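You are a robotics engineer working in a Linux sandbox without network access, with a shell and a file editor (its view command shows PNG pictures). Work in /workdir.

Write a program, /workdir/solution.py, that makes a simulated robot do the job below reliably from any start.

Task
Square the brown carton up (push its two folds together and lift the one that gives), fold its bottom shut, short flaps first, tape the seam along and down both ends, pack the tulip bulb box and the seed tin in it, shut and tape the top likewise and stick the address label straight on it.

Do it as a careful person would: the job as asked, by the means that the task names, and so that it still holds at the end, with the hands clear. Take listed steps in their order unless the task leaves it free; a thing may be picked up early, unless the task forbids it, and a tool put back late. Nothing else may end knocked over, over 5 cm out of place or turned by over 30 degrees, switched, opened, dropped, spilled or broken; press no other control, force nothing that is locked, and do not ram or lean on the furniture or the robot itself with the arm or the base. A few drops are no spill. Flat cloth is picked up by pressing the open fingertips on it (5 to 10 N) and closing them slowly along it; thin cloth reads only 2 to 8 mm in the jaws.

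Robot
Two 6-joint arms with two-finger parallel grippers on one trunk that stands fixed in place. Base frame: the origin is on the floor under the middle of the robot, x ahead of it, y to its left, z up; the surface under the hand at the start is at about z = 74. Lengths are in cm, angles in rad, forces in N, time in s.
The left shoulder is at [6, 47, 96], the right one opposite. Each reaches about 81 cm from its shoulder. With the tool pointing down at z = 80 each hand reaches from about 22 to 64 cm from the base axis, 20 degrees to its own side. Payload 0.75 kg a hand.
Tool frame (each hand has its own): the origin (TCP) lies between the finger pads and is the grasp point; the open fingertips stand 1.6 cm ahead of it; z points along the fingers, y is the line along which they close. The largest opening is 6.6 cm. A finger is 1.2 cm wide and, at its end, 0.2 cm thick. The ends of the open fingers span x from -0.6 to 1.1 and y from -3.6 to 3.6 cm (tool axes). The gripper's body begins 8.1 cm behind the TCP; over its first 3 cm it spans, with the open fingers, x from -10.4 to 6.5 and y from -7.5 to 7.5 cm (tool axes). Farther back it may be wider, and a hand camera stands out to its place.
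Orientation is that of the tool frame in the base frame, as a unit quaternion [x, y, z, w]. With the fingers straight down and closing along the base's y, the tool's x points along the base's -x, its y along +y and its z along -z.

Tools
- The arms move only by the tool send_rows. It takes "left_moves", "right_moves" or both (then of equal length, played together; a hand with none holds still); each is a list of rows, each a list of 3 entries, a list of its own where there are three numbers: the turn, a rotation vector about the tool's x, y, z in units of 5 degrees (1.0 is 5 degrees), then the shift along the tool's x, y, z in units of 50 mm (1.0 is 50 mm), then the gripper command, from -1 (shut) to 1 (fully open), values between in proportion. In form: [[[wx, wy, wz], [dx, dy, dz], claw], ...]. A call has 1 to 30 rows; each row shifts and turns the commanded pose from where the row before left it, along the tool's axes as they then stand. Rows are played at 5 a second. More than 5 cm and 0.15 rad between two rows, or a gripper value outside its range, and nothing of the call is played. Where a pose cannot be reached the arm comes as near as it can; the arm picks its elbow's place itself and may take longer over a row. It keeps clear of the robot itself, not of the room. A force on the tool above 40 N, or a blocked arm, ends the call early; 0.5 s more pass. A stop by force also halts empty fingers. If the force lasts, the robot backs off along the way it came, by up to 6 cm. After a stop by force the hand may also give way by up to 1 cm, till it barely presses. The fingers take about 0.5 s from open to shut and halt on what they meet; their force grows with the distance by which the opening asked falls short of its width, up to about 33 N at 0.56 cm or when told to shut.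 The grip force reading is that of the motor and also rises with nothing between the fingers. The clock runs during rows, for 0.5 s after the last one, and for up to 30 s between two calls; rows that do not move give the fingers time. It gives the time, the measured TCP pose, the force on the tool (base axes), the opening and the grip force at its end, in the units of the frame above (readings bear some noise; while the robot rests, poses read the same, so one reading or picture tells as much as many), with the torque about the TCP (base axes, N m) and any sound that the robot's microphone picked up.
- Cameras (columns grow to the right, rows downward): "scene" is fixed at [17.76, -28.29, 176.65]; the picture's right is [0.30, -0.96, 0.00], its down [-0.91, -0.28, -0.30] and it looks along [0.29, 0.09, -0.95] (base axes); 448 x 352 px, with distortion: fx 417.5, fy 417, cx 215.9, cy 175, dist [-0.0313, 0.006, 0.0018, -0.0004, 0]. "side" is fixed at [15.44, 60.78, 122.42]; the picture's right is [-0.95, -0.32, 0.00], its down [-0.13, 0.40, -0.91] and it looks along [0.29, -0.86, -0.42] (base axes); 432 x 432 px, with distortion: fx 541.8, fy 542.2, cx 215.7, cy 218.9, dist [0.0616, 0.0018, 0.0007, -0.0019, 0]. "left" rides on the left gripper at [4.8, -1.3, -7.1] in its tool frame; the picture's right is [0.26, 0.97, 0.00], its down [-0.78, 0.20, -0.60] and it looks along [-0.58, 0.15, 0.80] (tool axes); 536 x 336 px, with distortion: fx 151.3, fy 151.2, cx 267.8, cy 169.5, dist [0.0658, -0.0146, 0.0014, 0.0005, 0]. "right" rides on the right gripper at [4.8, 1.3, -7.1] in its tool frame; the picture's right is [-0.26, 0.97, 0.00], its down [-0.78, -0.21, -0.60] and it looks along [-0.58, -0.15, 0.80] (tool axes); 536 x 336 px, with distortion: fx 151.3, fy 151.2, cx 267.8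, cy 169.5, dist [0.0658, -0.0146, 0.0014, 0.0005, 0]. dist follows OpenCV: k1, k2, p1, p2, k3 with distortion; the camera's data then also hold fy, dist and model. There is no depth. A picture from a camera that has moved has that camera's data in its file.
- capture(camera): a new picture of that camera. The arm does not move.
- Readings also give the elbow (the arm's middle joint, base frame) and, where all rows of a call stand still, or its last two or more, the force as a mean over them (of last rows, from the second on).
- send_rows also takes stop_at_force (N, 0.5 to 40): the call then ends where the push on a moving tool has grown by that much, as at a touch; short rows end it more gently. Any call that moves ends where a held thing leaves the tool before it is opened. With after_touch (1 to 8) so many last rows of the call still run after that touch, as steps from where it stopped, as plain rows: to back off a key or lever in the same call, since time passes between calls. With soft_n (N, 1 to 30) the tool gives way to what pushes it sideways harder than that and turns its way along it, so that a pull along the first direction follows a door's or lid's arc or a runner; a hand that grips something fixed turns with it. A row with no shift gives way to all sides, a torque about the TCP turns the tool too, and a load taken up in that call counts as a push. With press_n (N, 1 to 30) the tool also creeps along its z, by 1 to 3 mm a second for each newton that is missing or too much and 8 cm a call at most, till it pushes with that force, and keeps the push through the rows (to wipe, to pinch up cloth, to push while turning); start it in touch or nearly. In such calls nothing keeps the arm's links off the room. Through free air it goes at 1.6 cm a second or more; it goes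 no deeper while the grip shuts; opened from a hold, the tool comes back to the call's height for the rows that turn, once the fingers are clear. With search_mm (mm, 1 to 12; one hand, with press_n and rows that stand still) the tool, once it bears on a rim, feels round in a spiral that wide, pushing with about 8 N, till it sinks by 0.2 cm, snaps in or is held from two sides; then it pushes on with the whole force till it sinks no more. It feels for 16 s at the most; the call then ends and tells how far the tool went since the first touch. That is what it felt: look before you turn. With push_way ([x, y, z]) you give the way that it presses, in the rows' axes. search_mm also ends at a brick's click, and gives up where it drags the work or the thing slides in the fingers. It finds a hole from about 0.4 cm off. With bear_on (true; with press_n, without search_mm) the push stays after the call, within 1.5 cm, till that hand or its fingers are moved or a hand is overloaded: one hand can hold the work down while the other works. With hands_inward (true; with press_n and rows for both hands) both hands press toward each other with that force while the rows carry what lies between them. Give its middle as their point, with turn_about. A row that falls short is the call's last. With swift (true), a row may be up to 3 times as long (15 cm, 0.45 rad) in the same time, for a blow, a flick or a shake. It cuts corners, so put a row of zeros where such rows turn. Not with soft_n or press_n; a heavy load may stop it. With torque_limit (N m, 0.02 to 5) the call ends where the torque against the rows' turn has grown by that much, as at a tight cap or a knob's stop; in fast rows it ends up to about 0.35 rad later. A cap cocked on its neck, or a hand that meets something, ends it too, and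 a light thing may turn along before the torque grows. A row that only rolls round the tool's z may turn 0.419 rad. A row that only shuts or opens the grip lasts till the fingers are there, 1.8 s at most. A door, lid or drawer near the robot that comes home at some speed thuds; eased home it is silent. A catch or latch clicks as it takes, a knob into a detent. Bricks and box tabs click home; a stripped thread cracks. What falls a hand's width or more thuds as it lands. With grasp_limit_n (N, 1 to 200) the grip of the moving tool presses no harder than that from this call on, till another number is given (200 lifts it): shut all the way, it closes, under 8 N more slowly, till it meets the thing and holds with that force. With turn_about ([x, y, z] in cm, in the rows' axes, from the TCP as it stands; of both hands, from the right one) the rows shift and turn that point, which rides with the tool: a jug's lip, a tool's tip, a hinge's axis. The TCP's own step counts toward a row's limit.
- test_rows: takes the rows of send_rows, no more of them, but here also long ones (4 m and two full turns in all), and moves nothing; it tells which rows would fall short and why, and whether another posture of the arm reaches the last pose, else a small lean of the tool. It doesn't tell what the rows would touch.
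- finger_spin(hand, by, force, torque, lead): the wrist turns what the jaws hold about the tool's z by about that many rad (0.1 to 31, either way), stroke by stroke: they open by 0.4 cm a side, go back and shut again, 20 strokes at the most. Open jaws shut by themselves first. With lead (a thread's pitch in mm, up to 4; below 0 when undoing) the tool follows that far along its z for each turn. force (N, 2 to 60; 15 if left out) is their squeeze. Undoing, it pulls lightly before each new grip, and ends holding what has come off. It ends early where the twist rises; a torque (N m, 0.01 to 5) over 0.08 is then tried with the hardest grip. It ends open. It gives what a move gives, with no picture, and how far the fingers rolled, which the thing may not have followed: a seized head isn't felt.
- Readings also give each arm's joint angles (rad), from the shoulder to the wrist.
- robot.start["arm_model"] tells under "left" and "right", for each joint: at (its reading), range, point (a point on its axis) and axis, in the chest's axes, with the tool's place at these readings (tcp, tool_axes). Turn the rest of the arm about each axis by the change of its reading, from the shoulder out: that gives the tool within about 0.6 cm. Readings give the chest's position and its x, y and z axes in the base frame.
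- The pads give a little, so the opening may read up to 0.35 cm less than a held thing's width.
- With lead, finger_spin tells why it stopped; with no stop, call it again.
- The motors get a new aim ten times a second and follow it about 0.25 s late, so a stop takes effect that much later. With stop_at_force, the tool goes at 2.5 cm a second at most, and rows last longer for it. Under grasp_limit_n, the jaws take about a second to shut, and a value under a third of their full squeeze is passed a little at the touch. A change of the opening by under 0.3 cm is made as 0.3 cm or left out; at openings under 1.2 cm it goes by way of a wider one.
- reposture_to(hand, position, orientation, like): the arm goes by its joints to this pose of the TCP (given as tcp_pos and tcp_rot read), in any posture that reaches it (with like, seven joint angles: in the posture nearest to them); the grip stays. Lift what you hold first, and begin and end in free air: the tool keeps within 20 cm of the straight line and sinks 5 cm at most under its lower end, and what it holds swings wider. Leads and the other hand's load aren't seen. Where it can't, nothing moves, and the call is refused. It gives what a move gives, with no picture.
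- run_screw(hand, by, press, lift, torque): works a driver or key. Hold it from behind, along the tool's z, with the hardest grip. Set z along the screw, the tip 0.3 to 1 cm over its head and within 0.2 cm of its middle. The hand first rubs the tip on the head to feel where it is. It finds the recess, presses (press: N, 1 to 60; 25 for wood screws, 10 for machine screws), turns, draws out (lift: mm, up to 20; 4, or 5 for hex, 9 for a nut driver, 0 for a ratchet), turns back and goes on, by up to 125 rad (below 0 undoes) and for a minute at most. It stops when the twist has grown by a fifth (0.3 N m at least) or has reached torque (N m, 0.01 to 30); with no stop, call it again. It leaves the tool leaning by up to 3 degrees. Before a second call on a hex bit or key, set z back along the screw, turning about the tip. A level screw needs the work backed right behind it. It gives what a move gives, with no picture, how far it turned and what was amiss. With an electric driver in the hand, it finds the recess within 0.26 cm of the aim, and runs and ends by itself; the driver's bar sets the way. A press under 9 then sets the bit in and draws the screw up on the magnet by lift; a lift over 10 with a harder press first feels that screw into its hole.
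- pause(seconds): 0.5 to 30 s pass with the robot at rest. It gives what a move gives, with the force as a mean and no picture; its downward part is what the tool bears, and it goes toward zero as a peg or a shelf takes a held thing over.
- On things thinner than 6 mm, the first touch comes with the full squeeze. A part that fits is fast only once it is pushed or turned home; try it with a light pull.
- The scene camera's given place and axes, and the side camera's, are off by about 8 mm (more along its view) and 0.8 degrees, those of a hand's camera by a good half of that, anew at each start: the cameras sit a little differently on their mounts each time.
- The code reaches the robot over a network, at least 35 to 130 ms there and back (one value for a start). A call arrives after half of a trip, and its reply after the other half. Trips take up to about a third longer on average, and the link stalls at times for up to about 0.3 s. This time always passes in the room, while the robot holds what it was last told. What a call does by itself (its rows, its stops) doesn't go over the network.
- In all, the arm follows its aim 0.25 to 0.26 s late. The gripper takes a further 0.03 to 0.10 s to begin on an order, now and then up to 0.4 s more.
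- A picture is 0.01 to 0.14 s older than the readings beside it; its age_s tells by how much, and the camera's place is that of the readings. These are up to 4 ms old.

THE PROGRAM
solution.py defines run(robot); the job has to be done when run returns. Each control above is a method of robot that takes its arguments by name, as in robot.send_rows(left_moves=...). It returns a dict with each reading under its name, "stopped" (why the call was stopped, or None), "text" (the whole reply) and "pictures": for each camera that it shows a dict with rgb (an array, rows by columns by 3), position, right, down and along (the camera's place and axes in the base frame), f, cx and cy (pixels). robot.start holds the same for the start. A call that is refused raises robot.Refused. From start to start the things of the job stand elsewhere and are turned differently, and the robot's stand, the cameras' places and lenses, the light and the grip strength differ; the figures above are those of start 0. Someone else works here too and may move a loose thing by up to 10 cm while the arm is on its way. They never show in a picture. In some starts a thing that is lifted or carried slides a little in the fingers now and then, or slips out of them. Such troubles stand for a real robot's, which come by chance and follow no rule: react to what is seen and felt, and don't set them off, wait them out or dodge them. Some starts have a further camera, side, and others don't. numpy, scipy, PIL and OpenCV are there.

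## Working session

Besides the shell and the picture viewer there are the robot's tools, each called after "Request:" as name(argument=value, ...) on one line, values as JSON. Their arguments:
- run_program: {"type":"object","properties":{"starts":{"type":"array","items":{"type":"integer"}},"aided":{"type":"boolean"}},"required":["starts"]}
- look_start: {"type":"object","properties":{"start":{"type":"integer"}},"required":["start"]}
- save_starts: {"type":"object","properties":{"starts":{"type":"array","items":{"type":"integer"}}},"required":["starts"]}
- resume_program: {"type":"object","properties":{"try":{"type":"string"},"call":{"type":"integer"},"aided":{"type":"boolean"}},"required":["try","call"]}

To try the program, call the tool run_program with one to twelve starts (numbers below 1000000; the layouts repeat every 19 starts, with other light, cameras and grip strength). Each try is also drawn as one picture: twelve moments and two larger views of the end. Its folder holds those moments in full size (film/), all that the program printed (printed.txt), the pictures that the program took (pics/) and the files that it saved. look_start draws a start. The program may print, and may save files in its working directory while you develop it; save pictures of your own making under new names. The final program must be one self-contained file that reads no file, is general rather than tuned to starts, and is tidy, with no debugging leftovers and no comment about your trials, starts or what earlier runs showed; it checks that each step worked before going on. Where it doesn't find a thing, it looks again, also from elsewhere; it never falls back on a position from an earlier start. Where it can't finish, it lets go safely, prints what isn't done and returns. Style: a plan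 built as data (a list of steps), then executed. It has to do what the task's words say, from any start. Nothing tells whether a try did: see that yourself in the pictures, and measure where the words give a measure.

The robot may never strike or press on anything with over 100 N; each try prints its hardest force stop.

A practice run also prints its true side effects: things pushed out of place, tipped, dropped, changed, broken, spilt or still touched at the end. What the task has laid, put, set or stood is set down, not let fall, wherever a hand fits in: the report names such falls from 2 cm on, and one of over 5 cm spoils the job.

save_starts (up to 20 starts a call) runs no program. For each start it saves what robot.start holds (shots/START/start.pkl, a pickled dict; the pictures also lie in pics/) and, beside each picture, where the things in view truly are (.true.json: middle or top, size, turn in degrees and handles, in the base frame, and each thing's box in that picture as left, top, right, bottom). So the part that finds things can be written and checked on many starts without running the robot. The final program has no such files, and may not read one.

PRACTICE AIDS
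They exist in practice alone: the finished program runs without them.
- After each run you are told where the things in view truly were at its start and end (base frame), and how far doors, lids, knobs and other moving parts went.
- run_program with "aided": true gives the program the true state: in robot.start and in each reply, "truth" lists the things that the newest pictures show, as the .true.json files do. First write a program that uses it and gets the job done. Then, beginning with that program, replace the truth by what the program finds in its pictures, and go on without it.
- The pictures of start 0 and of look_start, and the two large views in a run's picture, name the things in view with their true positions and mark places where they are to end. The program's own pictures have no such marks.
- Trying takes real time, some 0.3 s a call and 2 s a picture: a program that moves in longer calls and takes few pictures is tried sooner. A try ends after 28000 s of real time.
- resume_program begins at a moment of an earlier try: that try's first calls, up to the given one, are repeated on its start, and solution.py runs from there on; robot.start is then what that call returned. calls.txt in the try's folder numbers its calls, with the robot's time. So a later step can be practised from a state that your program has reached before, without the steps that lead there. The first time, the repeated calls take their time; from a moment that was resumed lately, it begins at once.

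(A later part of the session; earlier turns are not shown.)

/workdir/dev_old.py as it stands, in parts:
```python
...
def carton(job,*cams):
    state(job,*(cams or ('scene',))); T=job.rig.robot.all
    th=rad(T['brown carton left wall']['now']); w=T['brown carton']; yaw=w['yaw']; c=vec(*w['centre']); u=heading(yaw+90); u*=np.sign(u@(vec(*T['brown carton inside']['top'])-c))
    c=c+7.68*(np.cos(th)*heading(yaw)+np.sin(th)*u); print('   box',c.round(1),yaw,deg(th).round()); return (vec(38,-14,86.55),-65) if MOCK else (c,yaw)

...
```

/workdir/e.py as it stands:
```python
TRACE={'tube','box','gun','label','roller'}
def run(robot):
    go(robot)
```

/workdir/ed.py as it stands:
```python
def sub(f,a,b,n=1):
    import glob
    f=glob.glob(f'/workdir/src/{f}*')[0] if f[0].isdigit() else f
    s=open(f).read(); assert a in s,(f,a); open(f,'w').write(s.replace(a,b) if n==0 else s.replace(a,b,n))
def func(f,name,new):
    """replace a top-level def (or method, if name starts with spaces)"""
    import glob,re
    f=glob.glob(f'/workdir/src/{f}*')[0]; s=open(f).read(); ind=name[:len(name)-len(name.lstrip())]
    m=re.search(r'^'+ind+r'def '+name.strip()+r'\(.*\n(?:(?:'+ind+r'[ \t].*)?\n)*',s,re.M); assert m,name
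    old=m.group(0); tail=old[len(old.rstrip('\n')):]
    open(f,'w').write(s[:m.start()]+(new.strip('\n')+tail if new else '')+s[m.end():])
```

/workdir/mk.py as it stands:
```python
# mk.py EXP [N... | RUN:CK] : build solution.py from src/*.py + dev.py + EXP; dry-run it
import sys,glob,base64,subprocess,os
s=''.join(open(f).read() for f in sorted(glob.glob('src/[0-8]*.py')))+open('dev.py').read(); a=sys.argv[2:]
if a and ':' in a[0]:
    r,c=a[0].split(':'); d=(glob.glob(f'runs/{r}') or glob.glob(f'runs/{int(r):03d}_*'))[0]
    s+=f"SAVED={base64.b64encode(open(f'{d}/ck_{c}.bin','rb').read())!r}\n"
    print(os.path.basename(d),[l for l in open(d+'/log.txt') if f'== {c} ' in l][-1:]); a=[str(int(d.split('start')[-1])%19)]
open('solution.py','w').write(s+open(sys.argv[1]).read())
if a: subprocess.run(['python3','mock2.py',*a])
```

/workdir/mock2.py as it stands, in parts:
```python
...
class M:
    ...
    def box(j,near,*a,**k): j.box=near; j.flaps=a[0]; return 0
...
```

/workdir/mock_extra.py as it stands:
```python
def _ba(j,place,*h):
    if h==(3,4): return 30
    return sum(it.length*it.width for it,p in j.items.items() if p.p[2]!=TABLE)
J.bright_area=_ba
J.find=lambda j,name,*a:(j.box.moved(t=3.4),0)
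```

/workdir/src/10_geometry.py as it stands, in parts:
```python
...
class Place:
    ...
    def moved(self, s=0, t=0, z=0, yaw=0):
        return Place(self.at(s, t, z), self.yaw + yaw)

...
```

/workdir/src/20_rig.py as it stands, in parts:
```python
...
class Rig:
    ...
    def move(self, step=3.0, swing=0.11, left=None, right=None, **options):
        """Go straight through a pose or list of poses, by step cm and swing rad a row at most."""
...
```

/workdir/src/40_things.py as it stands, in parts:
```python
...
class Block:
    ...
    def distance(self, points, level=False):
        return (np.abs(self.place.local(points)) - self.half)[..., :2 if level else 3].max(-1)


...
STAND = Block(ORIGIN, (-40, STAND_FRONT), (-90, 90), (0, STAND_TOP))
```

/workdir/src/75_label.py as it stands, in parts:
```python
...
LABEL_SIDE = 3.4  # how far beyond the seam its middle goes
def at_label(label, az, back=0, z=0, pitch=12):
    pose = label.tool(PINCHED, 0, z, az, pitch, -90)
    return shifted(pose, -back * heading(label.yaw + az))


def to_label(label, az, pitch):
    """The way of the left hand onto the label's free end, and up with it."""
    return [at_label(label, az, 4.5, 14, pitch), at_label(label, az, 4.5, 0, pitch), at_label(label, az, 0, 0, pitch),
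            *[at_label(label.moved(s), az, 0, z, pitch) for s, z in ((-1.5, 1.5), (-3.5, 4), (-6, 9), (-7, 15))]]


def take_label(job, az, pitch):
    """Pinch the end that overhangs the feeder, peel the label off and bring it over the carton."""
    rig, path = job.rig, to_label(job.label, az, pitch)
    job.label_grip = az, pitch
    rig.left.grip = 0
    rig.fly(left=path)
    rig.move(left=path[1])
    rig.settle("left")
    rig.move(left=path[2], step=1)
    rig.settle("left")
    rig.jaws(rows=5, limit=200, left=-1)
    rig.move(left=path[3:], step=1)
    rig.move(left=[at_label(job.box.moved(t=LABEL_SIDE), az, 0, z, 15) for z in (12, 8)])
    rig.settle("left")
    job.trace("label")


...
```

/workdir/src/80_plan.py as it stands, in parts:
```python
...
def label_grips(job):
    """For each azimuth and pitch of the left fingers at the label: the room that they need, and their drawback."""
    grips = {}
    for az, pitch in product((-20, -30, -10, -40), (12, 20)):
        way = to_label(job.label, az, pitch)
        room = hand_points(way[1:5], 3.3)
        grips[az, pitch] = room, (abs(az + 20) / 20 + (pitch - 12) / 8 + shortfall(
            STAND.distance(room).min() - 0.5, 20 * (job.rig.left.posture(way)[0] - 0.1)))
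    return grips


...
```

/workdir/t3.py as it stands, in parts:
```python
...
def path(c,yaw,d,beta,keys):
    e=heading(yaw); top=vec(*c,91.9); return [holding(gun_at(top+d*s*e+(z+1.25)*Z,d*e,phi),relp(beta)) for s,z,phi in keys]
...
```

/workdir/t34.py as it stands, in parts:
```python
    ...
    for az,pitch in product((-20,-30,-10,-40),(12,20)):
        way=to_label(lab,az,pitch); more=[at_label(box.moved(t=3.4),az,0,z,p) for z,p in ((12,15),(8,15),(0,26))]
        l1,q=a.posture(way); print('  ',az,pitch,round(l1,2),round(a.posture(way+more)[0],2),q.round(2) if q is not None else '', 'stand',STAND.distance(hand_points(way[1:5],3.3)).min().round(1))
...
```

```bash
cd /workdir && python3 - <<'E'
from ed import *
func('75','to_label','''def to_label(job, az, pitch):
    """The way of the left hand onto the label's free end, up with it, and over the carton."""
    label, goal = job.label, job.box.moved(t=LABEL_SIDE)
    return [at_label(label, az, 4.5, 14, pitch), at_label(label, az, 4.5, 0, pitch), at_label(label, az, 0, 0, pitch),
            *[at_label(label.moved(s), az, 0, z, pitch) for s, z in ((-1.5, 1.5), (-3.5, 4), (-6, 9))],
            at_label(label.moved(-7), az, 0, 15, 15), at_label(goal, az, 0, 12, 15), at_label(goal, az, 0, 8, 15)]
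''')
sub('75','to_label(job.label, az, pitch)','to_label(job, az, pitch)')
sub('80','to_label(job.label, az, pitch)','to_label(job, az, pitch)')
sub('75','''    rig.move(left=path[3:], step=1)
    rig.move(left=[at_label(job.box.moved(t=LABEL_SIDE), az, 0, z, 15) for z in (12, 8)])
''','''    rig.move(left=path[3:-2], step=1)
    rig.move(left=path[-2:])
''')
sub('80','(-20, -30, -10, -40), (12, 20))','(-20, -30, -10, -40), (12, 20, 28))')
E
python3 mk.py e.py && P=1 python3 mock2.py 17 8 10 1 2 | sed "s/'//g; s/leaflet \[.*\]))\]//; s/calls //; s/rows //" | cut -c1-600
```

```text
17 424 2948 17s {6.overbend_carton l feeder: 0.1, 14.go l feeder: -0.1, 14.turn_over l feeder: 0.0, 25.take_label l stand: -1.4}    places {gun: (28.7,-56.1,10), flat: (42.0,-2.0,-90), bottom: (36.6,-13.1,-63), packing: (27.9,-9.9,-89), top: (37.2,-11.7,-66)} from (25.8,-2.5,-66)     az 3.1    az 1.5    pinch [13  0]    az 3.6    az 2.2    az [0. 0. 0.]    az [-10  20]
8 424 3007 17s {7.stand_carton r stand: 0.5, 25.take_label l stand: -0.0}    places {gun: (27.3,-56.6,0), flat: (34.0,-4.0,-81), bottom: (37.2,-11.7,-62), packing: (34.6,-4.6,-73), top: (36.8,-10.8,-66)} from (37.2,-9.5,-81)     az 4.1    az 5.0    pinch [13  0]    az 6.1    az 6.0    az [0. 0. 0.]    az [-30  12]
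10 425 3038 17s {25.take_label l stand: 0.2}    places {gun: (34.3,-51.2,10), flat: (36.0,0.0,-80), bottom: (37.2,-11.7,-62), packing: (37.3,-3.0,-66), top: (39.3,-10.6,-60)} from (28.0,-3.5,-74)     az 4.0    az 4.0    pinch [13  0]    az 7.0    az 4.2    az [0. 0. 0.]    az [-20  12]
1 423 3043 16s {7.stand_carton r stand: 0.6, 25.take_label l box: 0.2}    places {gun: (40.0,-63.4,10), flat: (38.0,-10.0,-90), bottom: (37.7,-12.6,-62), packing: (37.3,-3.0,-66), top: (39.3,-10.6,-60)} from (45.0,-11.3,-90)     az 5.8    az 4.2    pinch [13  0]    az 2.7    az 2.2    az [0. 0. 0.]    az [-40  12]
2 424 2960 16s {25.take_label l box: 0.1}    places {gun: (29.8,-53.1,-2), flat: (32.0,-6.0,-92), bottom: (34.1,-13.3,-69), packing: (30.9,-6.5,-85), top: (32.8,-10.6,-77)} from (36.6,-9.6,-80)     az 3.7    az 4.2    pinch [18  0]    az 2.6    az 4.3    az [0. 0. 0.]    az [-30  12]
```

```bash
cd /workdir && python3 - <<'E'
from ed import *
sub('75','at_label(label, az, 4.5, 14, pitch), at_label(label, az, 4.5, 0, pitch)','at_label(label, az, 3.4, 14, pitch), at_label(label, az, 3.4, 0, pitch)')
sub('75','((-1.5, 1.5), (-3.5, 4), (-6, 9))','((-1.5, 1.5), (-3.2, 4), (-5, 9))')
sub('80','STAND.distance(room).min() - 0.5,','2 * (STAND.distance(room).min() - 0.7),')
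E
python3 mk.py e.py && P=1 python3 mock2.py 17 8 10 1 2 | sed "s/'//g; s/ places.*pinch//; s/calls //; s/rows //" | cut -c1-600
```

```text
17 424 2948 17s {6.overbend_carton l feeder: 0.1, 14.go l feeder: -0.1, 14.turn_over l feeder: 0.0, 25.take_label l stand: -0.7}    [13  0]    az 3.6    az 2.2    az [0. 0. 0.]    az [-10  28]
8 424 3006 17s {7.stand_carton r stand: 0.5}    [13  0]    az 6.1    az 6.0    az [0. 0. 0.]    az [-30  12]
10 425 3037 17s {}    [13  0]    az 7.0    az 4.2    az [0. 0. 0.]    az [-20  12]
1 423 3042 16s {7.stand_carton r stand: 0.6, 25.take_label l box: 0.3}    [13  0]    az 2.7    az 2.2    az [0. 0. 0.]    az [-40  12]
2 424 2959 15s {25.take_label l box: 0.4}    [18  0]    az 2.6    az 4.3    az [0. 0. 0.]    az [-40  12]
```

Request:
run_program(starts=[20,32,36,37,49,38,39,40,42,45,48,50], aided=true)

```text
start 20: the program ran to its end; ended at 925 s after 594 calls; force stops 0; side effects: none; picture: runs/107_start20/film.png
truly, at the start (base frame, cm): brown carton middle [45.0, -22.0, 74.2], turned -90.0 degrees; tulip bulb box middle [40.5, -3.3, 77.5], turned -2.0 degrees; brown carton inside top [40.5, -22.0, 81.8], turned -90.0 degrees; seed tin middle [47.4, 8.4, 77.7], turned -31.0 degrees; address label middle [59.0, 1.5, 81.5], turned -90.0 degrees; brown carton left bottom flap middle [36.5, -19.0, 74.8], turned to 0.0 degrees (shut 90.0, open 0.0); brown carton front bottom flap middle [36.1, -22.0, 74.2], turned to 0.0 degrees (shut 90.0, open 0.0); brown carton left wall middle [45.0, -19.0, 74.8], turned to 2.0 degrees (shut 90.0, open 0.0); brown carton back bottom flap middle [36.1, -37.0, 75.1], turned to 0.0 degrees (shut 90.0, open 0.0); label feeder middle [61.6, 1.5, 77.7], turned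 -90.0 degrees; brown carton back wall middle [45.0, -37.0, 75.1], turned to 178.0 degrees (shut 90.0, open 0.0); brown carton right bottom flap middle [36.5, -40.0, 74.4], turned to -0.0 degrees (shut 90.0, open 0.0); brown carton left top flap middle [53.5, -19.0, 74.8], turned to 0.0 degrees (shut 90.0, open 0.0); brown carton front top flap middle [53.9, -22.0, 74.2], turned to 0.0 degrees (shut 90.0, open 0.0); brown carton right wall middle [45.0, -40.0, 74.4], turned to 2.0 degrees (shut 90.0, open 0.0); brown carton back top flap middle [53.9, -37.0, 75.1], turned to 0.0 degrees (shut 90.0, open 0.0)
truly, at the end (base frame, cm): brown carton middle [29.7, -11.4, 86.6], turned -52.0 degrees; tulip bulb box middle [45.5, 24.5, 77.5], turned -2.0 degrees; brown carton inside top [35.8, -6.7, 91.1], turned -52.0 degrees; seed tin middle [49.5, 14.3, 77.7], turned -31.0 degrees; address label middle [59.0, 1.5, 81.5], turned -90.0 degrees
truly, parts that move: brown carton left bottom flap turns from 90 (shut) to 0 (open) degrees: 0 at the start, 0 to 99.4 on the way, 90 at the end; brown carton front bottom flap turns from 90 (shut) to 0 (open) degrees: 0 at the start, 0 to 90.4 on the way, 90.3 at the end; brown carton left wall turns from 90 (shut) to 0 (open) degrees: 2 at the start, 2 to 135 on the way, 90.1 at the end; brown carton back bottom flap turns from 90 (shut) to 0 (open) degrees: 0 at the start, -11.1 to 90.3 on the way, 90.3 at the end; brown carton back wall turns from 90 (shut) to 0 (open) degrees: 178 at the start, 45 to 178 on the way, 89.9 at the end; brown carton right bottom flap turns from 90 (shut) to 0 (open) degrees: -0 at the start, -0.1 to 138.8 on the way, 90 at the end; brown carton left top flap turns from 90 (shut) to 0 (open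) degrees: 0 at the start, 0 to 0.1 on the way, 0.1 at the end; brown carton front top flap turns from 90 (shut) to 0 (open) degrees: 0 at the start, -0.2 to 3.6 on the way, 1.7 at the end
Trouble with 'push the folds together and lift one': the fold did not give
Trouble with 'push the folds together and lift one': the fold did not give
Trouble with 'fold the bottom's far long flap': the far flap is jammed
Trouble with 'fold the bottom's far long flap': the far flap is jammed
Trouble with 'turn the carton over': the left hand fell short
GAVE UP at 14

start 32: the program ran to its end; ended at 430 s after 272 calls; force stops 0; side effects: none; picture: runs/107_start32/film.png
truly, at the start (base frame, cm): brown carton middle [30.0, -22.0, 74.2], turned -90.0 degrees; tulip bulb box middle [24.3, -0.1, 77.5], turned -107.0 degrees; brown carton inside top [25.5, -22.0, 81.8], turned -90.0 degrees; seed tin middle [35.9, 10.0, 77.7], turned -171.0 degrees; address label middle [44.0, 1.5, 81.5], turned -90.0 degrees; label feeder middle [46.6, 1.5, 77.7], turned -90.0 degrees; brown carton left top flap middle [38.5, -19.0, 74.8], turned to 0.0 degrees (shut 90.0, open 0.0); brown carton left wall middle [30.0, -19.0, 74.8], turned to 2.0 degrees (shut 90.0, open 0.0); brown carton back top flap middle [38.9, -37.0, 75.1], turned to 0.0 degrees (shut 90.0, open 0.0); brown carton back wall middle [30.0, -37.0, 75.1], turned to 178.0 degrees (shut 90.0, open 0.0); brown carton right top flap middle [38.5, -40.0, 74.4], turned to -0.0 degrees (shut 90.0, open 0.0); brown carton front top flap middle [38.9, -22.0, 74.2], turned to 0.0 degrees (shut 90.0, open 0.0); brown carton right wall middle [30.0, -40.0, 74.4], turned to 2.0 degrees (shut 90.0, open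 0.0); brown carton left bottom flap middle [21.5, -19.0, 74.8], turned to 0.0 degrees (shut 90.0, open 0.0); brown carton back bottom flap middle [21.1, -37.0, 75.1], turned to 0.0 degrees (shut 90.0, open 0.0); brown carton front bottom flap middle [21.1, -22.0, 74.2], turned to 0.0 degrees (shut 90.0, open 0.0)
truly, at the end (base frame, cm): brown carton middle [24.3, -19.3, 86.6], turned -51.0 degrees; tulip bulb box middle [46.4, 17.7, 77.5], turned -107.0 degrees; brown carton inside top [30.3, -14.5, 91.1], turned -51.0 degrees; seed tin middle [38.1, 25.7, 77.7], turned -171.0 degrees; address label middle [44.0, 1.5, 81.5], turned -90.0 degrees; red tape gun middle [33.9, -60.1, 76.9], turned 10.0 degrees; brown carton right bottom flap middle [38.3, -25.2, 95.1], turned to 1.3 degrees (shut 90.0, open 0.0); brown carton front bottom flap middle [24.3, -19.4, 95.5], turned to -1.3 degrees (shut 90.0, open 0.0)
truly, parts that move: brown carton left top flap turns from 90 (shut) to 0 (open) degrees: 0 at the start, 0 to 6.2 on the way, 1.1 at the end; brown carton left wall turns from 90 (shut) to 0 (open) degrees: 2 at the start, 2 to 135 on the way, 68.1 at the end; brown carton back top flap turns from 90 (shut) to 0 (open) degrees: 0 at the start, -0.1 to 2.7 on the way, 1.3 at the end; brown carton back wall turns from 90 (shut) to 0 (open) degrees: 178 at the start, 45 to 178 on the way, 111.9 at the end; brown carton right top flap turns from 90 (shut) to 0 (open) degrees: -0 at the start, -0 to 0.1 on the way, 0.1 at the end; brown carton front top flap turns from 90 (shut) to 0 (open) degrees: 0 at the start, -0.3 to 1.1 on the way, 0.9 at the end; brown carton right wall turns from 90 (shut) to 0 (open) degrees: 2 at the start, 2 to 135 on the way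, 68.1 at the end; brown carton left bottom flap turns from 90 (shut) to 0 (open) degrees: 0 at the start, 0 to 4.6 on the way, 1.4 at the end
Trouble with 'slide the flat carton to where there is room': the flat carton did not come along
Trouble with 'slide the flat carton to where there is room': the flat carton did not come along
Trouble with 'fold the bottom's short flaps': the standing carton is not to be seen
GAVE UP at 8

start 36: the program ran to its end; ended at 972 s after 678 calls; force stops 2, the hardest at 40 N; side effects: none; picture: runs/107_start36/film.png
truly, at the start (base frame, cm): brown carton middle [30.2, -12.2, 74.2], turned -66.0 degrees; tulip bulb box middle [31.0, 6.0, 77.5], turned 15.0 degrees; brown carton inside top [26.1, -14.0, 81.8], turned -66.0 degrees; seed tin middle [22.3, 15.3, 77.7], turned -105.0 degrees; address label middle [36.1, 19.0, 81.5], turned -54.0 degrees; label feeder middle [38.2, 20.5, 77.7], turned -54.0 degrees; brown carton back top flap middle [44.4, -22.3, 75.1], turned to 0.0 degrees (shut 90.0, open 0.0); brown carton back wall middle [36.2, -25.9, 75.1], turned to 178.0 degrees (shut 90.0, open 0.0); brown carton front top flap middle [38.3, -8.6, 74.2], turned to 0.0 degrees (shut 90.0, open 0.0); brown carton right top flap middle [45.2, -25.2, 74.4], turned to -0.0 degrees (shut 90.0, open 0.0); brown carton right wall middle [37.5, -28.7, 74.4], turned to 2.0 degrees (shut 90.0, open 0.0); brown carton left top flap middle [36.7, -6.0, 74.8], turned to 0.0 degrees (shut 90.0, open 0.0); brown carton left wall middle [28.9, -9.5, 74.8], turned to 2.0 degrees (shut 90.0, open 0.0); brown carton back bottom flap middle [28.1, -29.5, 75.1], turned to 0.0 degrees (shut 90.0, open 0.0);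 brown carton right bottom flap middle [29.7, -32.1, 74.4], turned to -0.0 degrees (shut 90.0, open 0.0); brown carton front bottom flap middle [22.0, -15.8, 74.2], turned to 0.0 degrees (shut 90.0, open 0.0)
truly, at the end (base frame, cm): brown carton middle [23.1, -10.0, 86.6], turned -66.0 degrees; tulip bulb box middle [31.7, 33.9, 77.5], turned 15.0 degrees; brown carton inside top [30.1, -6.8, 91.1], turned -66.0 degrees; seed tin middle [23.8, 23.8, 77.7], turned -104.0 degrees; address label middle [36.1, 19.0, 81.5], turned -54.0 degrees; red tape gun middle [39.2, -52.5, 76.9], turned 15.0 degrees; label feeder middle [38.2, 20.5, 77.7], turned -54.0 degrees; brown carton left wall middle [25.8, 2.7, 86.6], turned to 88.6 degrees (shut 90.0, open 0.0)
truly, parts that move: brown carton back top flap turns from 90 (shut) to 0 (open) degrees: 0 at the start, -0.6 to 5.5 on the way, 0.2 at the end; brown carton back wall turns from 90 (shut) to 0 (open) degrees: 178 at the start, 45 to 178 on the way, 91.4 at the end; brown carton front top flap turns from 90 (shut) to 0 (open) degrees: 0 at the start, -1.4 to 3 on the way, 1.2 at the end; brown carton right top flap turns from 90 (shut) to 0 (open) degrees: -0 at the start, -0 to 0.2 on the way, 0.1 at the end; brown carton right wall turns from 90 (shut) to 0 (open) degrees: 2 at the start, 2 to 135 on the way, 88.6 at the end; brown carton left top flap turns from 90 (shut) to 0 (open) degrees: 0 at the start, 0 to 2.4 on the way, 1.5 at the end; brown carton left wall turns from 90 (shut) to 0 (open) degrees: 2 at the start, 2 to 135 on the way, 88.6 at the end; brown carton back bottom flap turns from 90 (shut) to 0 (open) degrees: 0 at the start, -8 to 90.3 on the way, 90.3 at the end
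Trouble with 'slide the flat carton to where there is room': the flat carton did not come along
Trouble with 'push the folds together and lift one': the fold did not give
Trouble with 'push the folds together and lift one': the fold did not give
Trouble with 'tape the bottom': the tape does not stick
Trouble with 'tape the bottom': the tape does not stick
Trouble with 'tape the bottom': stopped in row 3 (right hand): the force on the tool passed its limit at 40 N (the readings are from after the stop); the commanded pose is now the measured one
Trouble with letting go: stopped in row 4 (right hand): the force on the tool passed its limit at 40 N (the readings are from after the stop); the commanded pose is now the measured one
Trouble with letting go: stopped in row 6 (right hand): the arm was blocked; the commanded pose is now the measured one
GAVE UP at 12

start 37: the program ran to its end; ended at 1158 s after 758 calls; force stops 0; side effects: none; picture: runs/107_start37/film.png
truly, at the start (base frame, cm): tulip bulb box middle [32.2, 11.3, 77.5], turned 59.0 degrees; brown carton inside top [41.2, -13.7, 81.8], turned -91.0 degrees; seed tin middle [40.0, 24.0, 77.7], turned -132.0 degrees; address label middle [56.7, 6.3, 81.5], turned -70.0 degrees; brown carton left bottom flap middle [37.2, -10.6, 74.8], turned to 0.0 degrees (shut 90.0, open 0.0); brown carton front bottom flap middle [36.7, -13.6, 74.2], turned to 0.0 degrees (shut 90.0, open 0.0); brown carton left wall middle [45.7, -10.8, 74.8], turned to 2.0 degrees (shut 90.0, open 0.0); brown carton back bottom flap middle [36.4, -28.6, 75.1], turned to 0.0 degrees (shut 90.0, open 0.0); brown carton right bottom flap middle [36.8, -31.6, 74.4], turned to -0.0 degrees (shut 90.0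, open 0.0); brown carton back wall middle [45.3, -28.8, 75.1], turned to 178.0 degrees (shut 90.0, open 0.0); label feeder middle [59.2, 7.2, 77.7], turned -70.0 degrees; brown carton left top flap middle [54.2, -11.0, 74.8], turned to 0.0 degrees (shut 90.0, open 0.0); brown carton right wall middle [45.3, -31.8, 74.4], turned to 2.0 degrees (shut 90.0, open 0.0); brown carton front top flap middle [54.5, -14.0, 74.2], turned to 0.0 degrees (shut 90.0, open 0.0); brown carton back top flap middle [54.2, -29.0, 75.1], turned to 0.0 degrees (shut 90.0, open 0.0)
truly, at the end (base frame, cm): brown carton middle [48.6, -13.0, 79.2], turned -68.0 degrees; tulip bulb box middle [41.5, -16.3, 78.0], turned 21.0 degrees; brown carton inside top [41.4, -15.9, 74.8], turned -68.0 degrees; seed tin middle [40.9, -10.5, 78.5], turned -25.0 degrees; address label middle [44.5, -15.1, 84.5], turned -160.0 degrees
truly, parts that move: brown carton left bottom flap turns from 90 (shut) to 0 (open) degrees: 0 at the start, 0 to 91.5 on the way, 89.7 at the end; brown carton front bottom flap turns from 90 (shut) to 0 (open) degrees: 0 at the start, 0 to 90.3 on the way, 90 at the end; brown carton left wall turns from 90 (shut) to 0 (open) degrees: 2 at the start, 2 to 135 on the way, 88.1 at the end; brown carton back bottom flap turns from 90 (shut) to 0 (open) degrees: 0 at the start, -10.3 to 90.3 on the way, 90 at the end; brown carton right bottom flap turns from 90 (shut) to 0 (open) degrees: -0 at the start, -0 to 129.2 on the way, 89.7 at the end; brown carton back wall turns from 90 (shut) to 0 (open) degrees: 178 at the start, 45 to 178 on the way, 91.9 at the end; brown carton left top flap turns from 90 (shut) to 0 (open) degrees: 0 at the start, -2 to 92.2 on the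 way, 90 at the end; brown carton right wall turns from 90 (shut) to 0 (open) degrees: 2 at the start, 2 to 135 on the way, 88.1 at the end
Trouble with 'push the folds together and lift one': the fold did not give
Trouble with 'push the folds together and lift one': the fold did not give
Trouble with 'make room at the label feeder': the carton did not come along

start 49: the program ran to its end; ended at 1246 s after 828 calls; force stops 0; side effects: none; picture: runs/107_start49/film.png
truly, at the start (base frame, cm): brown carton middle [35.0, -27.0, 74.2], turned -90.0 degrees; tulip bulb box middle [38.7, -7.2, 77.5], turned -97.0 degrees; brown carton inside top [30.5, -27.0, 81.8], turned -90.0 degrees; seed tin middle [28.4, -9.9, 77.7], turned 46.0 degrees; address label middle [49.0, -3.5, 81.5], turned -90.0 degrees; brown carton left bottom flap middle [26.5, -24.0, 74.8], turned to 0.0 degrees (shut 90.0, open 0.0); label feeder middle [51.6, -3.5, 77.7], turned -90.0 degrees; brown carton left wall middle [35.0, -24.0, 74.8], turned to 2.0 degrees (shut 90.0, open 0.0); brown carton front bottom flap middle [26.1, -27.0, 74.2], turned to 0.0 degrees (shut 90.0, open 0.0); brown carton left top flap middle [43.5, -24.0, 74.8], turned to 0.0 degrees (shut 90.0, open 0.0); brown carton back bottom flap middle [26.1, -42.0, 75.1], turned to 0.0 degrees (shut 90.0, open 0.0); brown carton back wall middle [35.0, -42.0, 75.1], turned to 178.0 degrees (shut 90.0, open 0.0); brown carton right bottom flap middle [26.5, -45.0, 74.4], turned to -0.0 degrees (shut 90.0, open 0.0); brown carton right wall middle [35.0, -45.0, 74.4], turned to 2.0 degrees (shut 90.0, open 0.0); brown carton front top flap middle [43.9, -27.0, 74.2], turned to 0.0 degrees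 (shut 90.0, open 0.0); brown carton back top flap middle [43.9, -42.0, 75.1], turned to 0.0 degrees (shut 90.0, open 0.0)
truly, at the end (base frame, cm): brown carton middle [42.8, -16.6, 79.2], turned -73.0 degrees; tulip bulb box middle [35.8, -19.4, 78.0], turned 15.0 degrees; brown carton inside top [35.5, -18.9, 74.8], turned -73.0 degrees; seed tin middle [35.1, -13.6, 78.5], turned 147.0 degrees; address label middle [38.5, -18.0, 84.5], turned -165.0 degrees; red tape gun middle [39.3, -65.1, 76.9], turned 10.0 degrees
truly, parts that move: brown carton left bottom flap turns from 90 (shut) to 0 (open) degrees: 0 at the start, 0 to 97.4 on the way, 89.7 at the end; brown carton left wall turns from 90 (shut) to 0 (open) degrees: 2 at the start, 2 to 135 on the way, 88.8 at the end; brown carton front bottom flap turns from 90 (shut) to 0 (open) degrees: 0 at the start, -0.6 to 90.4 on the way, 90 at the end; brown carton left top flap turns from 90 (shut) to 0 (open) degrees: 0 at the start, -1.4 to 101.2 on the way, 90 at the end; brown carton back bottom flap turns from 90 (shut) to 0 (open) degrees: 0 at the start, -10.8 to 90.5 on the way, 90 at the end; brown carton back wall turns from 90 (shut) to 0 (open) degrees: 178 at the start, 45 to 178 on the way, 91.2 at the end; brown carton right bottom flap turns from 90 (shut) to 0 (open) degrees: -0 at the start, -0 to 131.7 on the way, 89.7 at the end; brown carton right wall turns from 90 (shut) to 0 (open) degrees: 2 at the start, 2 to 135 on the way, 88.8 at the end
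Trouble with 'push the folds together and lift one': the fold did not give
Trouble with 'fold the top's far long flap': the far flap is jammed

start 38: the program ran to its end; ended at 1060 s after 743 calls; force stops 0; side effects: none; picture: runs/107_start38/film.png
truly, at the start (base frame, cm): brown carton middle [43.0, -22.6, 74.2], turned -95.0 degrees; tulip bulb box middle [40.0, 0.0, 77.5], turned 1.0 degrees; brown carton inside top [38.6, -22.2, 81.8], turned -95.0 degrees; seed tin middle [44.1, 11.4, 77.7], turned -57.0 degrees; address label middle [60.1, -1.1, 81.5], turned -90.0 degrees; brown carton left bottom flap middle [34.8, -18.9, 74.8], turned to 0.0 degrees (shut 90.0, open 0.0); brown carton front bottom flap middle [34.2, -21.8, 74.2], turned to 0.0 degrees (shut 90.0, open 0.0); brown carton left wall middle [43.3, -19.6, 74.8], turned to 2.0 degrees (shut 90.0, open 0.0); brown carton back bottom flap middle [32.9, -36.8, 75.1], turned to 0.0 degrees (shut 90.0, open 0.0); label feeder middle [62.7, -1.1, 77.7], turned -90.0 degrees; brown carton back wall middle [41.8, -37.5, 75.1], turned to 178.0 degrees (shut 90.0, open 0.0); brown carton left top flap middle [51.7, -20.3, 74.8], turned to 0.0 degrees (shut 90.0, open 0.0); brown carton front top flap middle [51.9, -23.3, 74.2], turned to 0.0 degrees (shut 90.0, open 0.0); brown carton back top flap middle [50.7, -38.2, 75.1], turned to 0.0 degrees (shut 90.0, open 0.0)
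truly, at the end (base frame, cm): brown carton middle [50.4, -13.6, 79.2], turned -63.0 degrees; tulip bulb box middle [43.9, -17.3, 78.0], turned 26.0 degrees; brown carton inside top [43.6, -17.1, 74.8], turned -63.0 degrees; seed tin middle [42.4, -11.8, 78.5], turned 58.0 degrees; address label middle [46.9, -15.5, 84.6], turned -153.0 degrees
truly, parts that move: brown carton left bottom flap turns from 90 (shut) to 0 (open) degrees: 0 at the start, 0 to 96.8 on the way, 89.7 at the end; brown carton front bottom flap turns from 90 (shut) to 0 (open) degrees: 0 at the start, 0 to 90.3 on the way, 90 at the end; brown carton left wall turns from 90 (shut) to 0 (open) degrees: 2 at the start, 2 to 135 on the way, 88.5 at the end; brown carton back bottom flap turns from 90 (shut) to 0 (open) degrees: 0 at the start, -7.4 to 90.3 on the way, 90 at the end; brown carton back wall turns from 90 (shut) to 0 (open) degrees: 178 at the start, 45 to 178 on the way, 91.5 at the end; brown carton left top flap turns from 90 (shut) to 0 (open) degrees: 0 at the start, -1.5 to 93.5 on the way, 90 at the end; brown carton front top flap turns from 90 (shut) to 0 (open) degrees: 0 at the start, -0.3 to 90.4 on the way, 90.3 at the end; brown carton back top flap turns from 90 (shut) to 0 (open) degrees: 0 at the start, -0.5 to 90.4 on the way, 90.2 at the end

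start 39: the program ran to its end; ended at 1206 s after 809 calls; force stops 0; side effects: none; picture: runs/107_start39/film.png
truly, at the start (base frame, cm): tulip bulb box middle [40.5, -3.3, 77.5], turned -2.0 degrees; brown carton inside top [40.5, -22.0, 81.8], turned -90.0 degrees; seed tin middle [47.4, 8.4, 77.7], turned -31.0 degrees; address label middle [59.0, 1.5, 81.5], turned -90.0 degrees; brown carton left bottom flap middle [36.5, -19.0, 74.8], turned to 0.0 degrees (shut 90.0, open 0.0); brown carton front bottom flap middle [36.1, -22.0, 74.2], turned to 0.0 degrees (shut 90.0, open 0.0); brown carton back bottom flap middle [36.1, -37.0, 75.1], turned to 0.0 degrees (shut 90.0, open 0.0); brown carton left wall middle [45.0, -19.0, 74.8], turned to 2.0 degrees (shut 90.0, open 0.0); brown carton back wall middle [45.0, -37.0, 75.1], turned to 178.0 degrees (shut 90.0, open 0.0); brown carton right bottom flap middle [36.5, -40.0, 74.4], turned to -0.0 degrees (shut 90.0, open 0.0); brown carton right wall middle [45.0, -40.0, 74.4], turned to 2.0 degrees (shut 90.0, open 0.0); brown carton left top flap middle [53.5, -19.0, 74.8], turned to 0.0 degrees (shut 90.0, open 0.0); brown carton front top flap middle [53.9, -22.0, 74.2], turned to 0.0 degrees (shut 90.0, open 0.0); brown carton back top flap middle [53.9, -37.0, 75.1], turned to 0.0 degrees (shut 90.0, open 0.0)
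truly, at the end (base frame, cm): brown carton middle [50.5, -11.5, 79.2], turned -61.0 degrees; tulip bulb box middle [43.8, -15.4, 77.8], turned 28.0 degrees; brown carton inside top [43.8, -15.2, 74.8], turned -61.0 degrees; seed tin middle [42.7, -9.7, 78.5], turned 134.0 degrees; address label middle [46.4, -13.6, 84.5], turned -157.0 degrees
truly, parts that move: brown carton left bottom flap turns from 90 (shut) to 0 (open) degrees: 0 at the start, 0 to 92.2 on the way, 89.7 at the end; brown carton front bottom flap turns from 90 (shut) to 0 (open) degrees: 0 at the start, 0 to 90.5 on the way, 90 at the end; brown carton back bottom flap turns from 90 (shut) to 0 (open) degrees: 0 at the start, -7 to 90.3 on the way, 90 at the end; brown carton left wall turns from 90 (shut) to 0 (open) degrees: 2 at the start, 2 to 135 on the way, 89.4 at the end; brown carton back wall turns from 90 (shut) to 0 (open) degrees: 178 at the start, 45 to 178 on the way, 90.6 at the end; brown carton right bottom flap turns from 90 (shut) to 0 (open) degrees: -0 at the start, -0.1 to 135.2 on the way, 89.7 at the end; brown carton right wall turns from 90 (shut) to 0 (open) degrees: 2 at the start, 2 to 135 on the way, 89.4 at the end; brown carton left top flap turns from 90 (shut) to 0 (open) degrees: 0 at the start, -1.4 to 93.3 on the way, 89.9 at the end
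Trouble with 'push the folds together and lift one': the fold did not give
Trouble with 'put the tape gun back': stopped in row 5 (right hand): the held thing left the tool; the commanded pose is now the measured one
Trouble with 'slide the carton to where both arms reach it': the carton did not come along

start 40: the program ran to its end; ended at 1036 s after 720 calls; force stops 0; side effects: none; picture: runs/107_start40/film.png
truly, at the start (base frame, cm): brown carton middle [38.5, -20.2, 74.2], turned -79.0 degrees; tulip bulb box middle [35.2, -0.4, 77.5], turned 172.0 degrees; brown carton inside top [34.1, -21.0, 81.8], turned -79.0 degrees; seed tin middle [40.1, 13.6, 77.7], turned 23.0 degrees; address label middle [47.0, 0.7, 81.5], turned -97.0 degrees; brown carton left bottom flap middle [29.6, -18.8, 74.8], turned to 0.0 degrees (shut 90.0, open 0.0); brown carton front bottom flap middle [29.8, -21.8, 74.2], turned to 0.0 degrees (shut 90.0, open 0.0); brown carton left wall middle [38.0, -17.2, 74.8], turned to 2.0 degrees (shut 90.0, open 0.0); brown carton back bottom flap middle [32.5, -36.6, 75.1], turned to 0.0 degrees (shut 90.0, open 0.0); brown carton back wall middle [41.3, -34.9, 75.1], turned to 178.0 degrees (shut 90.0, open 0.0); brown carton right bottom flap middle [33.5, -39.5, 74.4], turned to -0.0 degrees (shut 90.0, open 0.0); brown carton left top flap middle [46.3, -15.7, 74.8], turned to 0.0 degrees (shut 90.0, open 0.0); brown carton right wall middle [41.8, -37.9, 74.4], turned to 2.0 degrees (shut 90.0, open 0.0); brown carton front top flap middle [47.2, -18.6, 74.2], turned to 0.0 degrees (shut 90.0, open 0.0); brown carton back top flap middle [50.0, -33.3, 75.1], turned to 0.0 degrees (shut 90.0, open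 0.0); label feeder middle [49.6, 0.4, 77.7], turned -97.0 degrees
truly, at the end (base frame, cm): brown carton middle [39.5, -10.0, 79.2], turned -76.0 degrees; tulip bulb box middle [32.2, -11.7, 77.8], turned -166.0 degrees; brown carton inside top [32.1, -11.8, 74.8], turned -76.0 degrees; seed tin middle [32.1, -5.8, 78.5], turned 133.0 degrees; address label middle [35.7, -10.9, 84.6], turned -168.0 degrees; red tape gun middle [39.7, -52.9, 76.9], turned 0.0 degrees
truly, parts that move: brown carton left bottom flap turns from 90 (shut) to 0 (open) degrees: 0 at the start, 0 to 92.2 on the way, 89.7 at the end; brown carton front bottom flap turns from 90 (shut) to 0 (open) degrees: 0 at the start, -8.1 to 90.4 on the way, 90 at the end; brown carton left wall turns from 90 (shut) to 0 (open) degrees: 2 at the start, 2 to 134.8 on the way, 88.6 at the end; brown carton back bottom flap turns from 90 (shut) to 0 (open) degrees: 0 at the start, -11.4 to 90.3 on the way, 90 at the end; brown carton back wall turns from 90 (shut) to 0 (open) degrees: 178 at the start, 45.2 to 178 on the way, 91.4 at the end; brown carton right bottom flap turns from 90 (shut) to 0 (open) degrees: -0 at the start, -0 to 131.3 on the way, 89.7 at the end; brown carton left top flap turns from 90 (shut) to 0 (open) degrees: 0 at the start, -4.2 to 94.3 on the way, 90 at the end; brown carton right wall turns from 90 (shut) to 0 (open) degrees: 2 at the start, 2 to 134.8 on the way, 88.6 at the end
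Trouble with 'slide the flat carton to where there is room': the flat carton did not come along

start 42: the program ran to its end; ended at 1007 s after 696 calls; force stops 0; side effects: none; picture: runs/107_start42/film.png
truly, at the start (base frame, cm): brown carton middle [36.9, -9.4, 74.2], turned -96.0 degrees; tulip bulb box middle [34.3, 11.4, 77.5], turned -30.0 degrees; brown carton inside top [32.4, -8.9, 81.8], turned -96.0 degrees; seed tin middle [30.4, 23.0, 77.7], turned 141.0 degrees; address label middle [55.1, 17.2, 81.5], turned -88.0 degrees; brown carton left bottom flap middle [28.8, -5.5, 74.8], turned to 0.0 degrees (shut 90.0, open 0.0); brown carton front bottom flap middle [28.0, -8.4, 74.2], turned to 0.0 degrees (shut 90.0, open 0.0); brown carton left wall middle [37.2, -6.4, 74.8], turned to 2.0 degrees (shut 90.0, open 0.0); brown carton back bottom flap middle [26.5, -23.3, 75.1], turned to 0.0 degrees (shut 90.0, open 0.0); brown carton back wall middle [35.3, -24.3, 75.1], turned to 178.0 degrees (shut 90.0, open 0.0); brown carton left top flap middle [45.6, -7.3, 74.8], turned to 0.0 degrees (shut 90.0, open 0.0); brown carton front top flap middle [45.7, -10.3, 74.2], turned to 0.0 degrees (shut 90.0, open 0.0); label feeder middle [57.7, 17.3, 77.7], turned -88.0 degrees; brown carton back top flap middle [44.1, -25.2, 75.1], turned to 0.0 degrees (shut 90.0, open 0.0)
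truly, at the end (base frame, cm): tulip bulb box middle [40.0, -9.6, 77.8], turned 29.0 degrees; brown carton inside top [40.0, -9.4, 74.8], turned -60.0 degrees; seed tin middle [38.4, -3.8, 78.5], turned -104.0 degrees; address label middle [43.2, -7.4, 84.5], turned -152.0 degrees
truly, parts that move: brown carton left bottom flap turns from 90 (shut) to 0 (open) degrees: 0 at the start, 0 to 91.5 on the way, 89.7 at the end; brown carton front bottom flap turns from 90 (shut) to 0 (open) degrees: 0 at the start, 0 to 90.3 on the way, 90 at the end; brown carton left wall turns from 90 (shut) to 0 (open) degrees: 2 at the start, 2 to 135 on the way, 89 at the end; brown carton back bottom flap turns from 90 (shut) to 0 (open) degrees: 0 at the start, -5 to 90.3 on the way, 90 at the end; brown carton back wall turns from 90 (shut) to 0 (open) degrees: 178 at the start, 45 to 178 on the way, 91 at the end; brown carton left top flap turns from 90 (shut) to 0 (open) degrees: 0 at the start, -2.1 to 91.5 on the way, 90 at the end; brown carton front top flap turns from 90 (shut) to 0 (open) degrees: 0 at the start, -0.2 to 90.3 on the way, 90.3 at the end; brown carton back top flap turns from 90 (shut) to 0 (open) degrees: 0 at the start, -3.1 to 90.4 on the way, 90.2 at the end

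start 45: the program ran to its end; ended at 488 s after 302 calls; force stops 0; side effects: order carton right top is still touched; picture: runs/107_start45/film.png
truly, at the start (base frame, cm): brown carton middle [35.8, -10.6, 74.2], turned -88.0 degrees; tulip bulb box middle [29.3, 10.2, 77.5], turned 1.0 degrees; brown carton inside top [31.4, -10.8, 81.8], turned -88.0 degrees; seed tin middle [27.2, 18.5, 77.7], turned -98.0 degrees; address label middle [48.2, 11.4, 81.5], turned -112.0 degrees; label feeder middle [50.6, 10.4, 77.7], turned -112.0 degrees; brown carton left bottom flap middle [27.2, -7.9, 74.8], turned to 0.0 degrees (shut 90.0, open 0.0); brown carton front bottom flap middle [26.9, -10.9, 74.2], turned to 0.0 degrees (shut 90.0, open 0.0); brown carton left wall middle [35.7, -7.6, 74.8], turned to 2.0 degrees (shut 90.0, open 0.0); brown carton left top flap middle [44.2, -7.2, 74.8], turned to 0.0 degrees (shut 90.0, open 0.0); brown carton back bottom flap middle [27.5, -25.9, 75.1], turned to 0.0 degrees (shut 90.0, open 0.0); brown carton back wall middle [36.4, -25.6, 75.1], turned to 178.0 degrees (shut 90.0, open 0.0); brown carton front top flap middle [44.7, -10.2, 74.2], turned to 0.0 degrees (shut 90.0, open 0.0); brown carton right bottom flap middle [28.0, -28.9, 74.4], turned to -0.0 degrees (shut 90.0, open 0.0); brown carton right wall middle [36.5, -28.6, 74.4], turned to 2.0 degrees (shut 90.0, open 0.0); brown carton back top flap middle [45.3, -25.2, 75.1], turned to 0.0 degrees (shut 90.0, open 0.0)
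truly, at the end (base frame, cm): brown carton middle [33.8, 22.1, 80.0], turned 124.0 degrees; tulip bulb box middle [49.6, 26.0, 77.5], turned 1.0 degrees; brown carton inside top [36.6, 21.6, 88.4], turned 124.0 degrees; seed tin middle [36.1, 31.8, 77.7], turned -98.0 degrees; address label middle [48.2, 11.4, 81.5], turned -112.0 degrees; brown carton right wall middle [27.3, 27.8, 89.6], turned to 92.3 degrees (shut 90.0, open 0.0); brown carton right bottom flap middle [34.0, 27.6, 90.2], turned to 74.9 degrees (shut 90.0, open 0.0); brown carton right top flap middle [20.3, 23.7, 87.1], turned to 1.5 degrees (shut 90.0, open 0.0); brown carton back wall middle [32.3, 16.3, 94.1], turned to 87.7 degrees (shut 90.0, open 0.0); brown carton back bottom flap middle [39.7, 20.5, 96.6], turned to 0.8 degrees (shut 90.0, open 0.0); brown carton back top flap middle [24.9, 12.1, 91.5], turned to 1.3 degrees (shut 90.0, open 0.0); brown carton front bottom flap middle [41.2, 26.5, 82.1], turned to -7.0 degrees (shut 90.0, open 0.0); brown carton front top flap middle [26.4, 17.9, 77.5], turned to 1.3 degrees (shut 90.0, open 0.0); red tape gun middle [35.7, -49.0, 76.9], turned 19.0 degrees; brown carton left bottom flap middle [43.1, 16.3, 87.4], turned to 51.2 degrees (shut 90.0, open 0.0); brown carton left wall middle [38.9, 10.6, 84.6], turned to 92.3 degrees (shut 90.0, open 0.0)
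truly, parts that move: brown carton left bottom flap turns from 90 (shut) to 0 (open) degrees: 0 at the start, 0 to 91.7 on the way, 51.2 at the end; brown carton front bottom flap turns from 90 (shut) to 0 (open) degrees: 0 at the start, -9 to 0.3 on the way, -7 at the end; brown carton left wall turns from 90 (shut) to 0 (open) degrees: 2 at the start, 2 to 135 on the way, 92.3 at the end; brown carton left top flap turns from 90 (shut) to 0 (open) degrees: 0 at the start, 0 to 2.1 on the way, 1.2 at the end; brown carton back bottom flap turns from 90 (shut) to 0 (open) degrees: 0 at the start, -14.7 to 14.3 on the way, 0.8 at the end; brown carton back wall turns from 90 (shut) to 0 (open) degrees: 178 at the start, 45 to 178 on the way, 87.7 at the end; brown carton front top flap turns from 90 (shut) to 0 (open) degrees: 0 at the start, -1.2 to 4 on the way, 1.3 at the end; brown carton right bottom flap turns from 90 (shut) to 0 (open) degrees: -0 at the start, -0 to 132 on the way, 74.9 at the end
Trouble with 'push the folds together and lift one': the fold did not give
Trouble with 'fold the bottom's far long flap': the far flap is jammed
Trouble with 'fold the bottom's short flaps': the standing carton is not to be seen
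GAVE UP at 8

start 48: the program ran to its end; ended at 1052 s after 689 calls; force stops 1, the hardest at 41 N; side effects: none; picture: runs/107_start48/film.png
truly, at the start (base frame, cm): brown carton middle [30.9, -13.8, 74.2], turned -74.0 degrees; tulip bulb box middle [30.0, 10.5, 77.5], turned 23.0 degrees; brown carton inside top [26.6, -15.1, 81.8], turned -74.0 degrees; seed tin middle [35.3, 21.9, 77.7], turned -112.0 degrees; address label middle [49.9, 14.2, 81.5], turned -83.0 degrees; brown carton left wall middle [30.1, -10.9, 74.8], turned to 2.0 degrees (shut 90.0, open 0.0); label feeder middle [52.5, 14.5, 77.7], turned -83.0 degrees; brown carton left bottom flap middle [21.9, -13.3, 74.8], turned to 0.0 degrees (shut 90.0, open 0.0); brown carton front bottom flap middle [22.4, -16.3, 74.2], turned to 0.0 degrees (shut 90.0, open 0.0); brown carton left top flap middle [38.3, -8.6, 74.8], turned to 0.0 degrees (shut 90.0, open 0.0); brown carton back wall middle [35.0, -28.3, 75.1], turned to 178.0 degrees (shut 90.0, open 0.0); brown carton front top flap middle [39.5, -11.4, 74.2], turned to 0.0 degrees (shut 90.0, open 0.0); brown carton back bottom flap middle [26.5, -30.7, 75.1], turned to 0.0 degrees (shut 90.0, open 0.0); brown carton back top flap middle [43.6, -25.8, 75.1], turned to 0.0 degrees (shut 90.0, open 0.0); red tape gun middle [39.8, -49.7, 76.9], turned 9.0 degrees
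truly, at the end (base frame, cm): brown carton middle [46.5, -7.9, 79.2], turned -56.0 degrees; tulip bulb box middle [40.1, -12.9, 78.0], turned 34.0 degrees; brown carton inside top [40.2, -12.2, 74.8], turned -56.0 degrees; seed tin middle [38.6, -7.2, 78.5], turned -4.0 degrees; address label middle [49.9, 14.2, 81.5], turned -83.0 degrees; red tape gun middle [40.4, -49.6, 76.9], turned 12.0 degrees
truly, parts that move: brown carton left wall turns from 90 (shut) to 0 (open) degrees: 2 at the start, 2 to 135 on the way, 88.4 at the end; brown carton left bottom flap turns from 90 (shut) to 0 (open) degrees: 0 at the start, 0 to 94 on the way, 89.7 at the end; brown carton front bottom flap turns from 90 (shut) to 0 (open) degrees: 0 at the start, 0 to 90.3 on the way, 90 at the end; brown carton left top flap turns from 90 (shut) to 0 (open) degrees: 0 at the start, -1.4 to 96.7 on the way, 88.2 at the end; brown carton back wall turns from 90 (shut) to 0 (open) degrees: 178 at the start, 45 to 178 on the way, 91.6 at the end; brown carton front top flap turns from 90 (shut) to 0 (open) degrees: 0 at the start, -0.9 to 90.3 on the way, 51.6 at the end; brown carton back bottom flap turns from 90 (shut) to 0 (open) degrees: 0 at the start, -7.9 to 90.4 on the way, 90 at the end; brown carton back top flap turns from 90 (shut) to 0 (open) degrees: 0 at the start, -8.2 to 71.6 on the way, 35.5 at the end
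Trouble with 'push the folds together and lift one': the fold did not give
Trouble with 'push the folds together and lift one': the fold did not give
Trouble with 'push the folds together and lift one': the fold did not give
Trouble with 'slide the carton to where both arms reach it': the carton did not come along
Trouble with 'fold the top's near long flap': stopped in row 1 (right hand): the force on the tool passed its limit at 41 N (the readings are from after the stop); the commanded pose is now the measured one
Trouble with 'fold the top's short flaps': stopped in row 4 (right hand): the arm was blocked (hand on something outside); the commanded pose is now the measured one
GAVE UP at 18

start 50: the program ran to its end; ended at 657 s after 417 calls; force stops 0; side effects: none; picture: runs/107_start50/film.png
truly, at the start (base frame, cm): brown carton middle [45.9, -5.9, 74.2], turned -100.0 degrees; tulip bulb box middle [26.7, 6.6, 77.5], turned -68.0 degrees; brown carton inside top [41.6, -5.1, 81.8], turned -100.0 degrees; seed tin middle [24.9, 21.4, 77.7], turned -17.0 degrees; address label middle [45.7, 14.2, 81.5], turned -67.0 degrees; label feeder middle [48.0, 15.3, 77.7], turned -67.0 degrees; brown carton front bottom flap middle [37.2, -4.4, 74.2], turned to 0.0 degrees (shut 90.0, open 0.0); brown carton left bottom flap middle [38.1, -1.5, 74.8], turned to 0.0 degrees (shut 90.0, open 0.0); brown carton back bottom flap middle [34.6, -19.2, 75.1], turned to 0.0 degrees (shut 90.0, open 0.0); brown carton right bottom flap middle [34.5, -22.2, 74.4], turned to -0.0 degrees (shut 90.0, open 0.0); brown carton left wall middle [46.5, -2.9, 74.8], turned to 2.0 degrees (shut 90.0, open 0.0); brown carton back wall middle [43.4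, -20.7, 75.1], turned to 178.0 degrees (shut 90.0, open 0.0); brown carton right wall middle [42.9, -23.7, 74.4], turned to 2.0 degrees (shut 90.0, open 0.0); brown carton left top flap middle [54.8, -4.4, 74.8], turned to 0.0 degrees (shut 90.0, open 0.0); brown carton front top flap middle [54.7, -7.4, 74.2], turned to 0.0 degrees (shut 90.0, open 0.0); brown carton back top flap middle [52.1, -22.2, 75.1], turned to 0.0 degrees (shut 90.0, open 0.0)
truly, at the end (base frame, cm): brown carton middle [33.1, -15.4, 86.6], turned -62.0 degrees; tulip bulb box middle [38.3, 29.7, 77.5], turned -9.0 degrees; brown carton inside top [39.9, -11.8, 91.1], turned -62.0 degrees; seed tin middle [24.4, 27.9, 77.7], turned -17.0 degrees; address label middle [45.7, 14.2, 81.5], turned -67.0 degrees; red tape gun middle [42.8, -58.4, 76.9], turned 19.0 degrees
truly, parts that move: brown carton front bottom flap turns from 90 (shut) to 0 (open) degrees: 0 at the start, -33.2 to 0.5 on the way, -14.7 at the end; brown carton left bottom flap turns from 90 (shut) to 0 (open) degrees: 0 at the start, -0.1 to 59.4 on the way, 18.1 at the end; brown carton back bottom flap turns from 90 (shut) to 0 (open) degrees: 0 at the start, -11.5 to 1.7 on the way, -1.4 at the end; brown carton right bottom flap turns from 90 (shut) to 0 (open) degrees: -0 at the start, -1.6 to 102.2 on the way, 58.3 at the end; brown carton left wall turns from 90 (shut) to 0 (open) degrees: 2 at the start, 2 to 135 on the way, 86.2 at the end; brown carton back wall turns from 90 (shut) to 0 (open) degrees: 178 at the start, 45 to 178 on the way, 93.8 at the end; brown carton right wall turns from 90 (shut) to 0 (open) degrees: 2 at the start, 2 to 135 on the way, 86.2 at the end; brown carton left top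 flap turns from 90 (shut) to 0 (open) degrees: 0 at the start, -1.1 to 0.1 on the way, -0.9 at the end
Trouble with 'push the folds together and lift one': the fold did not give
Trouble with 'push the folds together and lift one': the fold did not give
Trouble with 'push the folds together and lift one': the fold did not give
Trouble with 'push the folds together and lift one': the fold did not give
Trouble with 'fold the bottom's far long flap': the fingers did not catch the short flaps
Trouble with 'fold the bottom's short flaps': the standing carton is not to be seen
GAVE UP at 8
```

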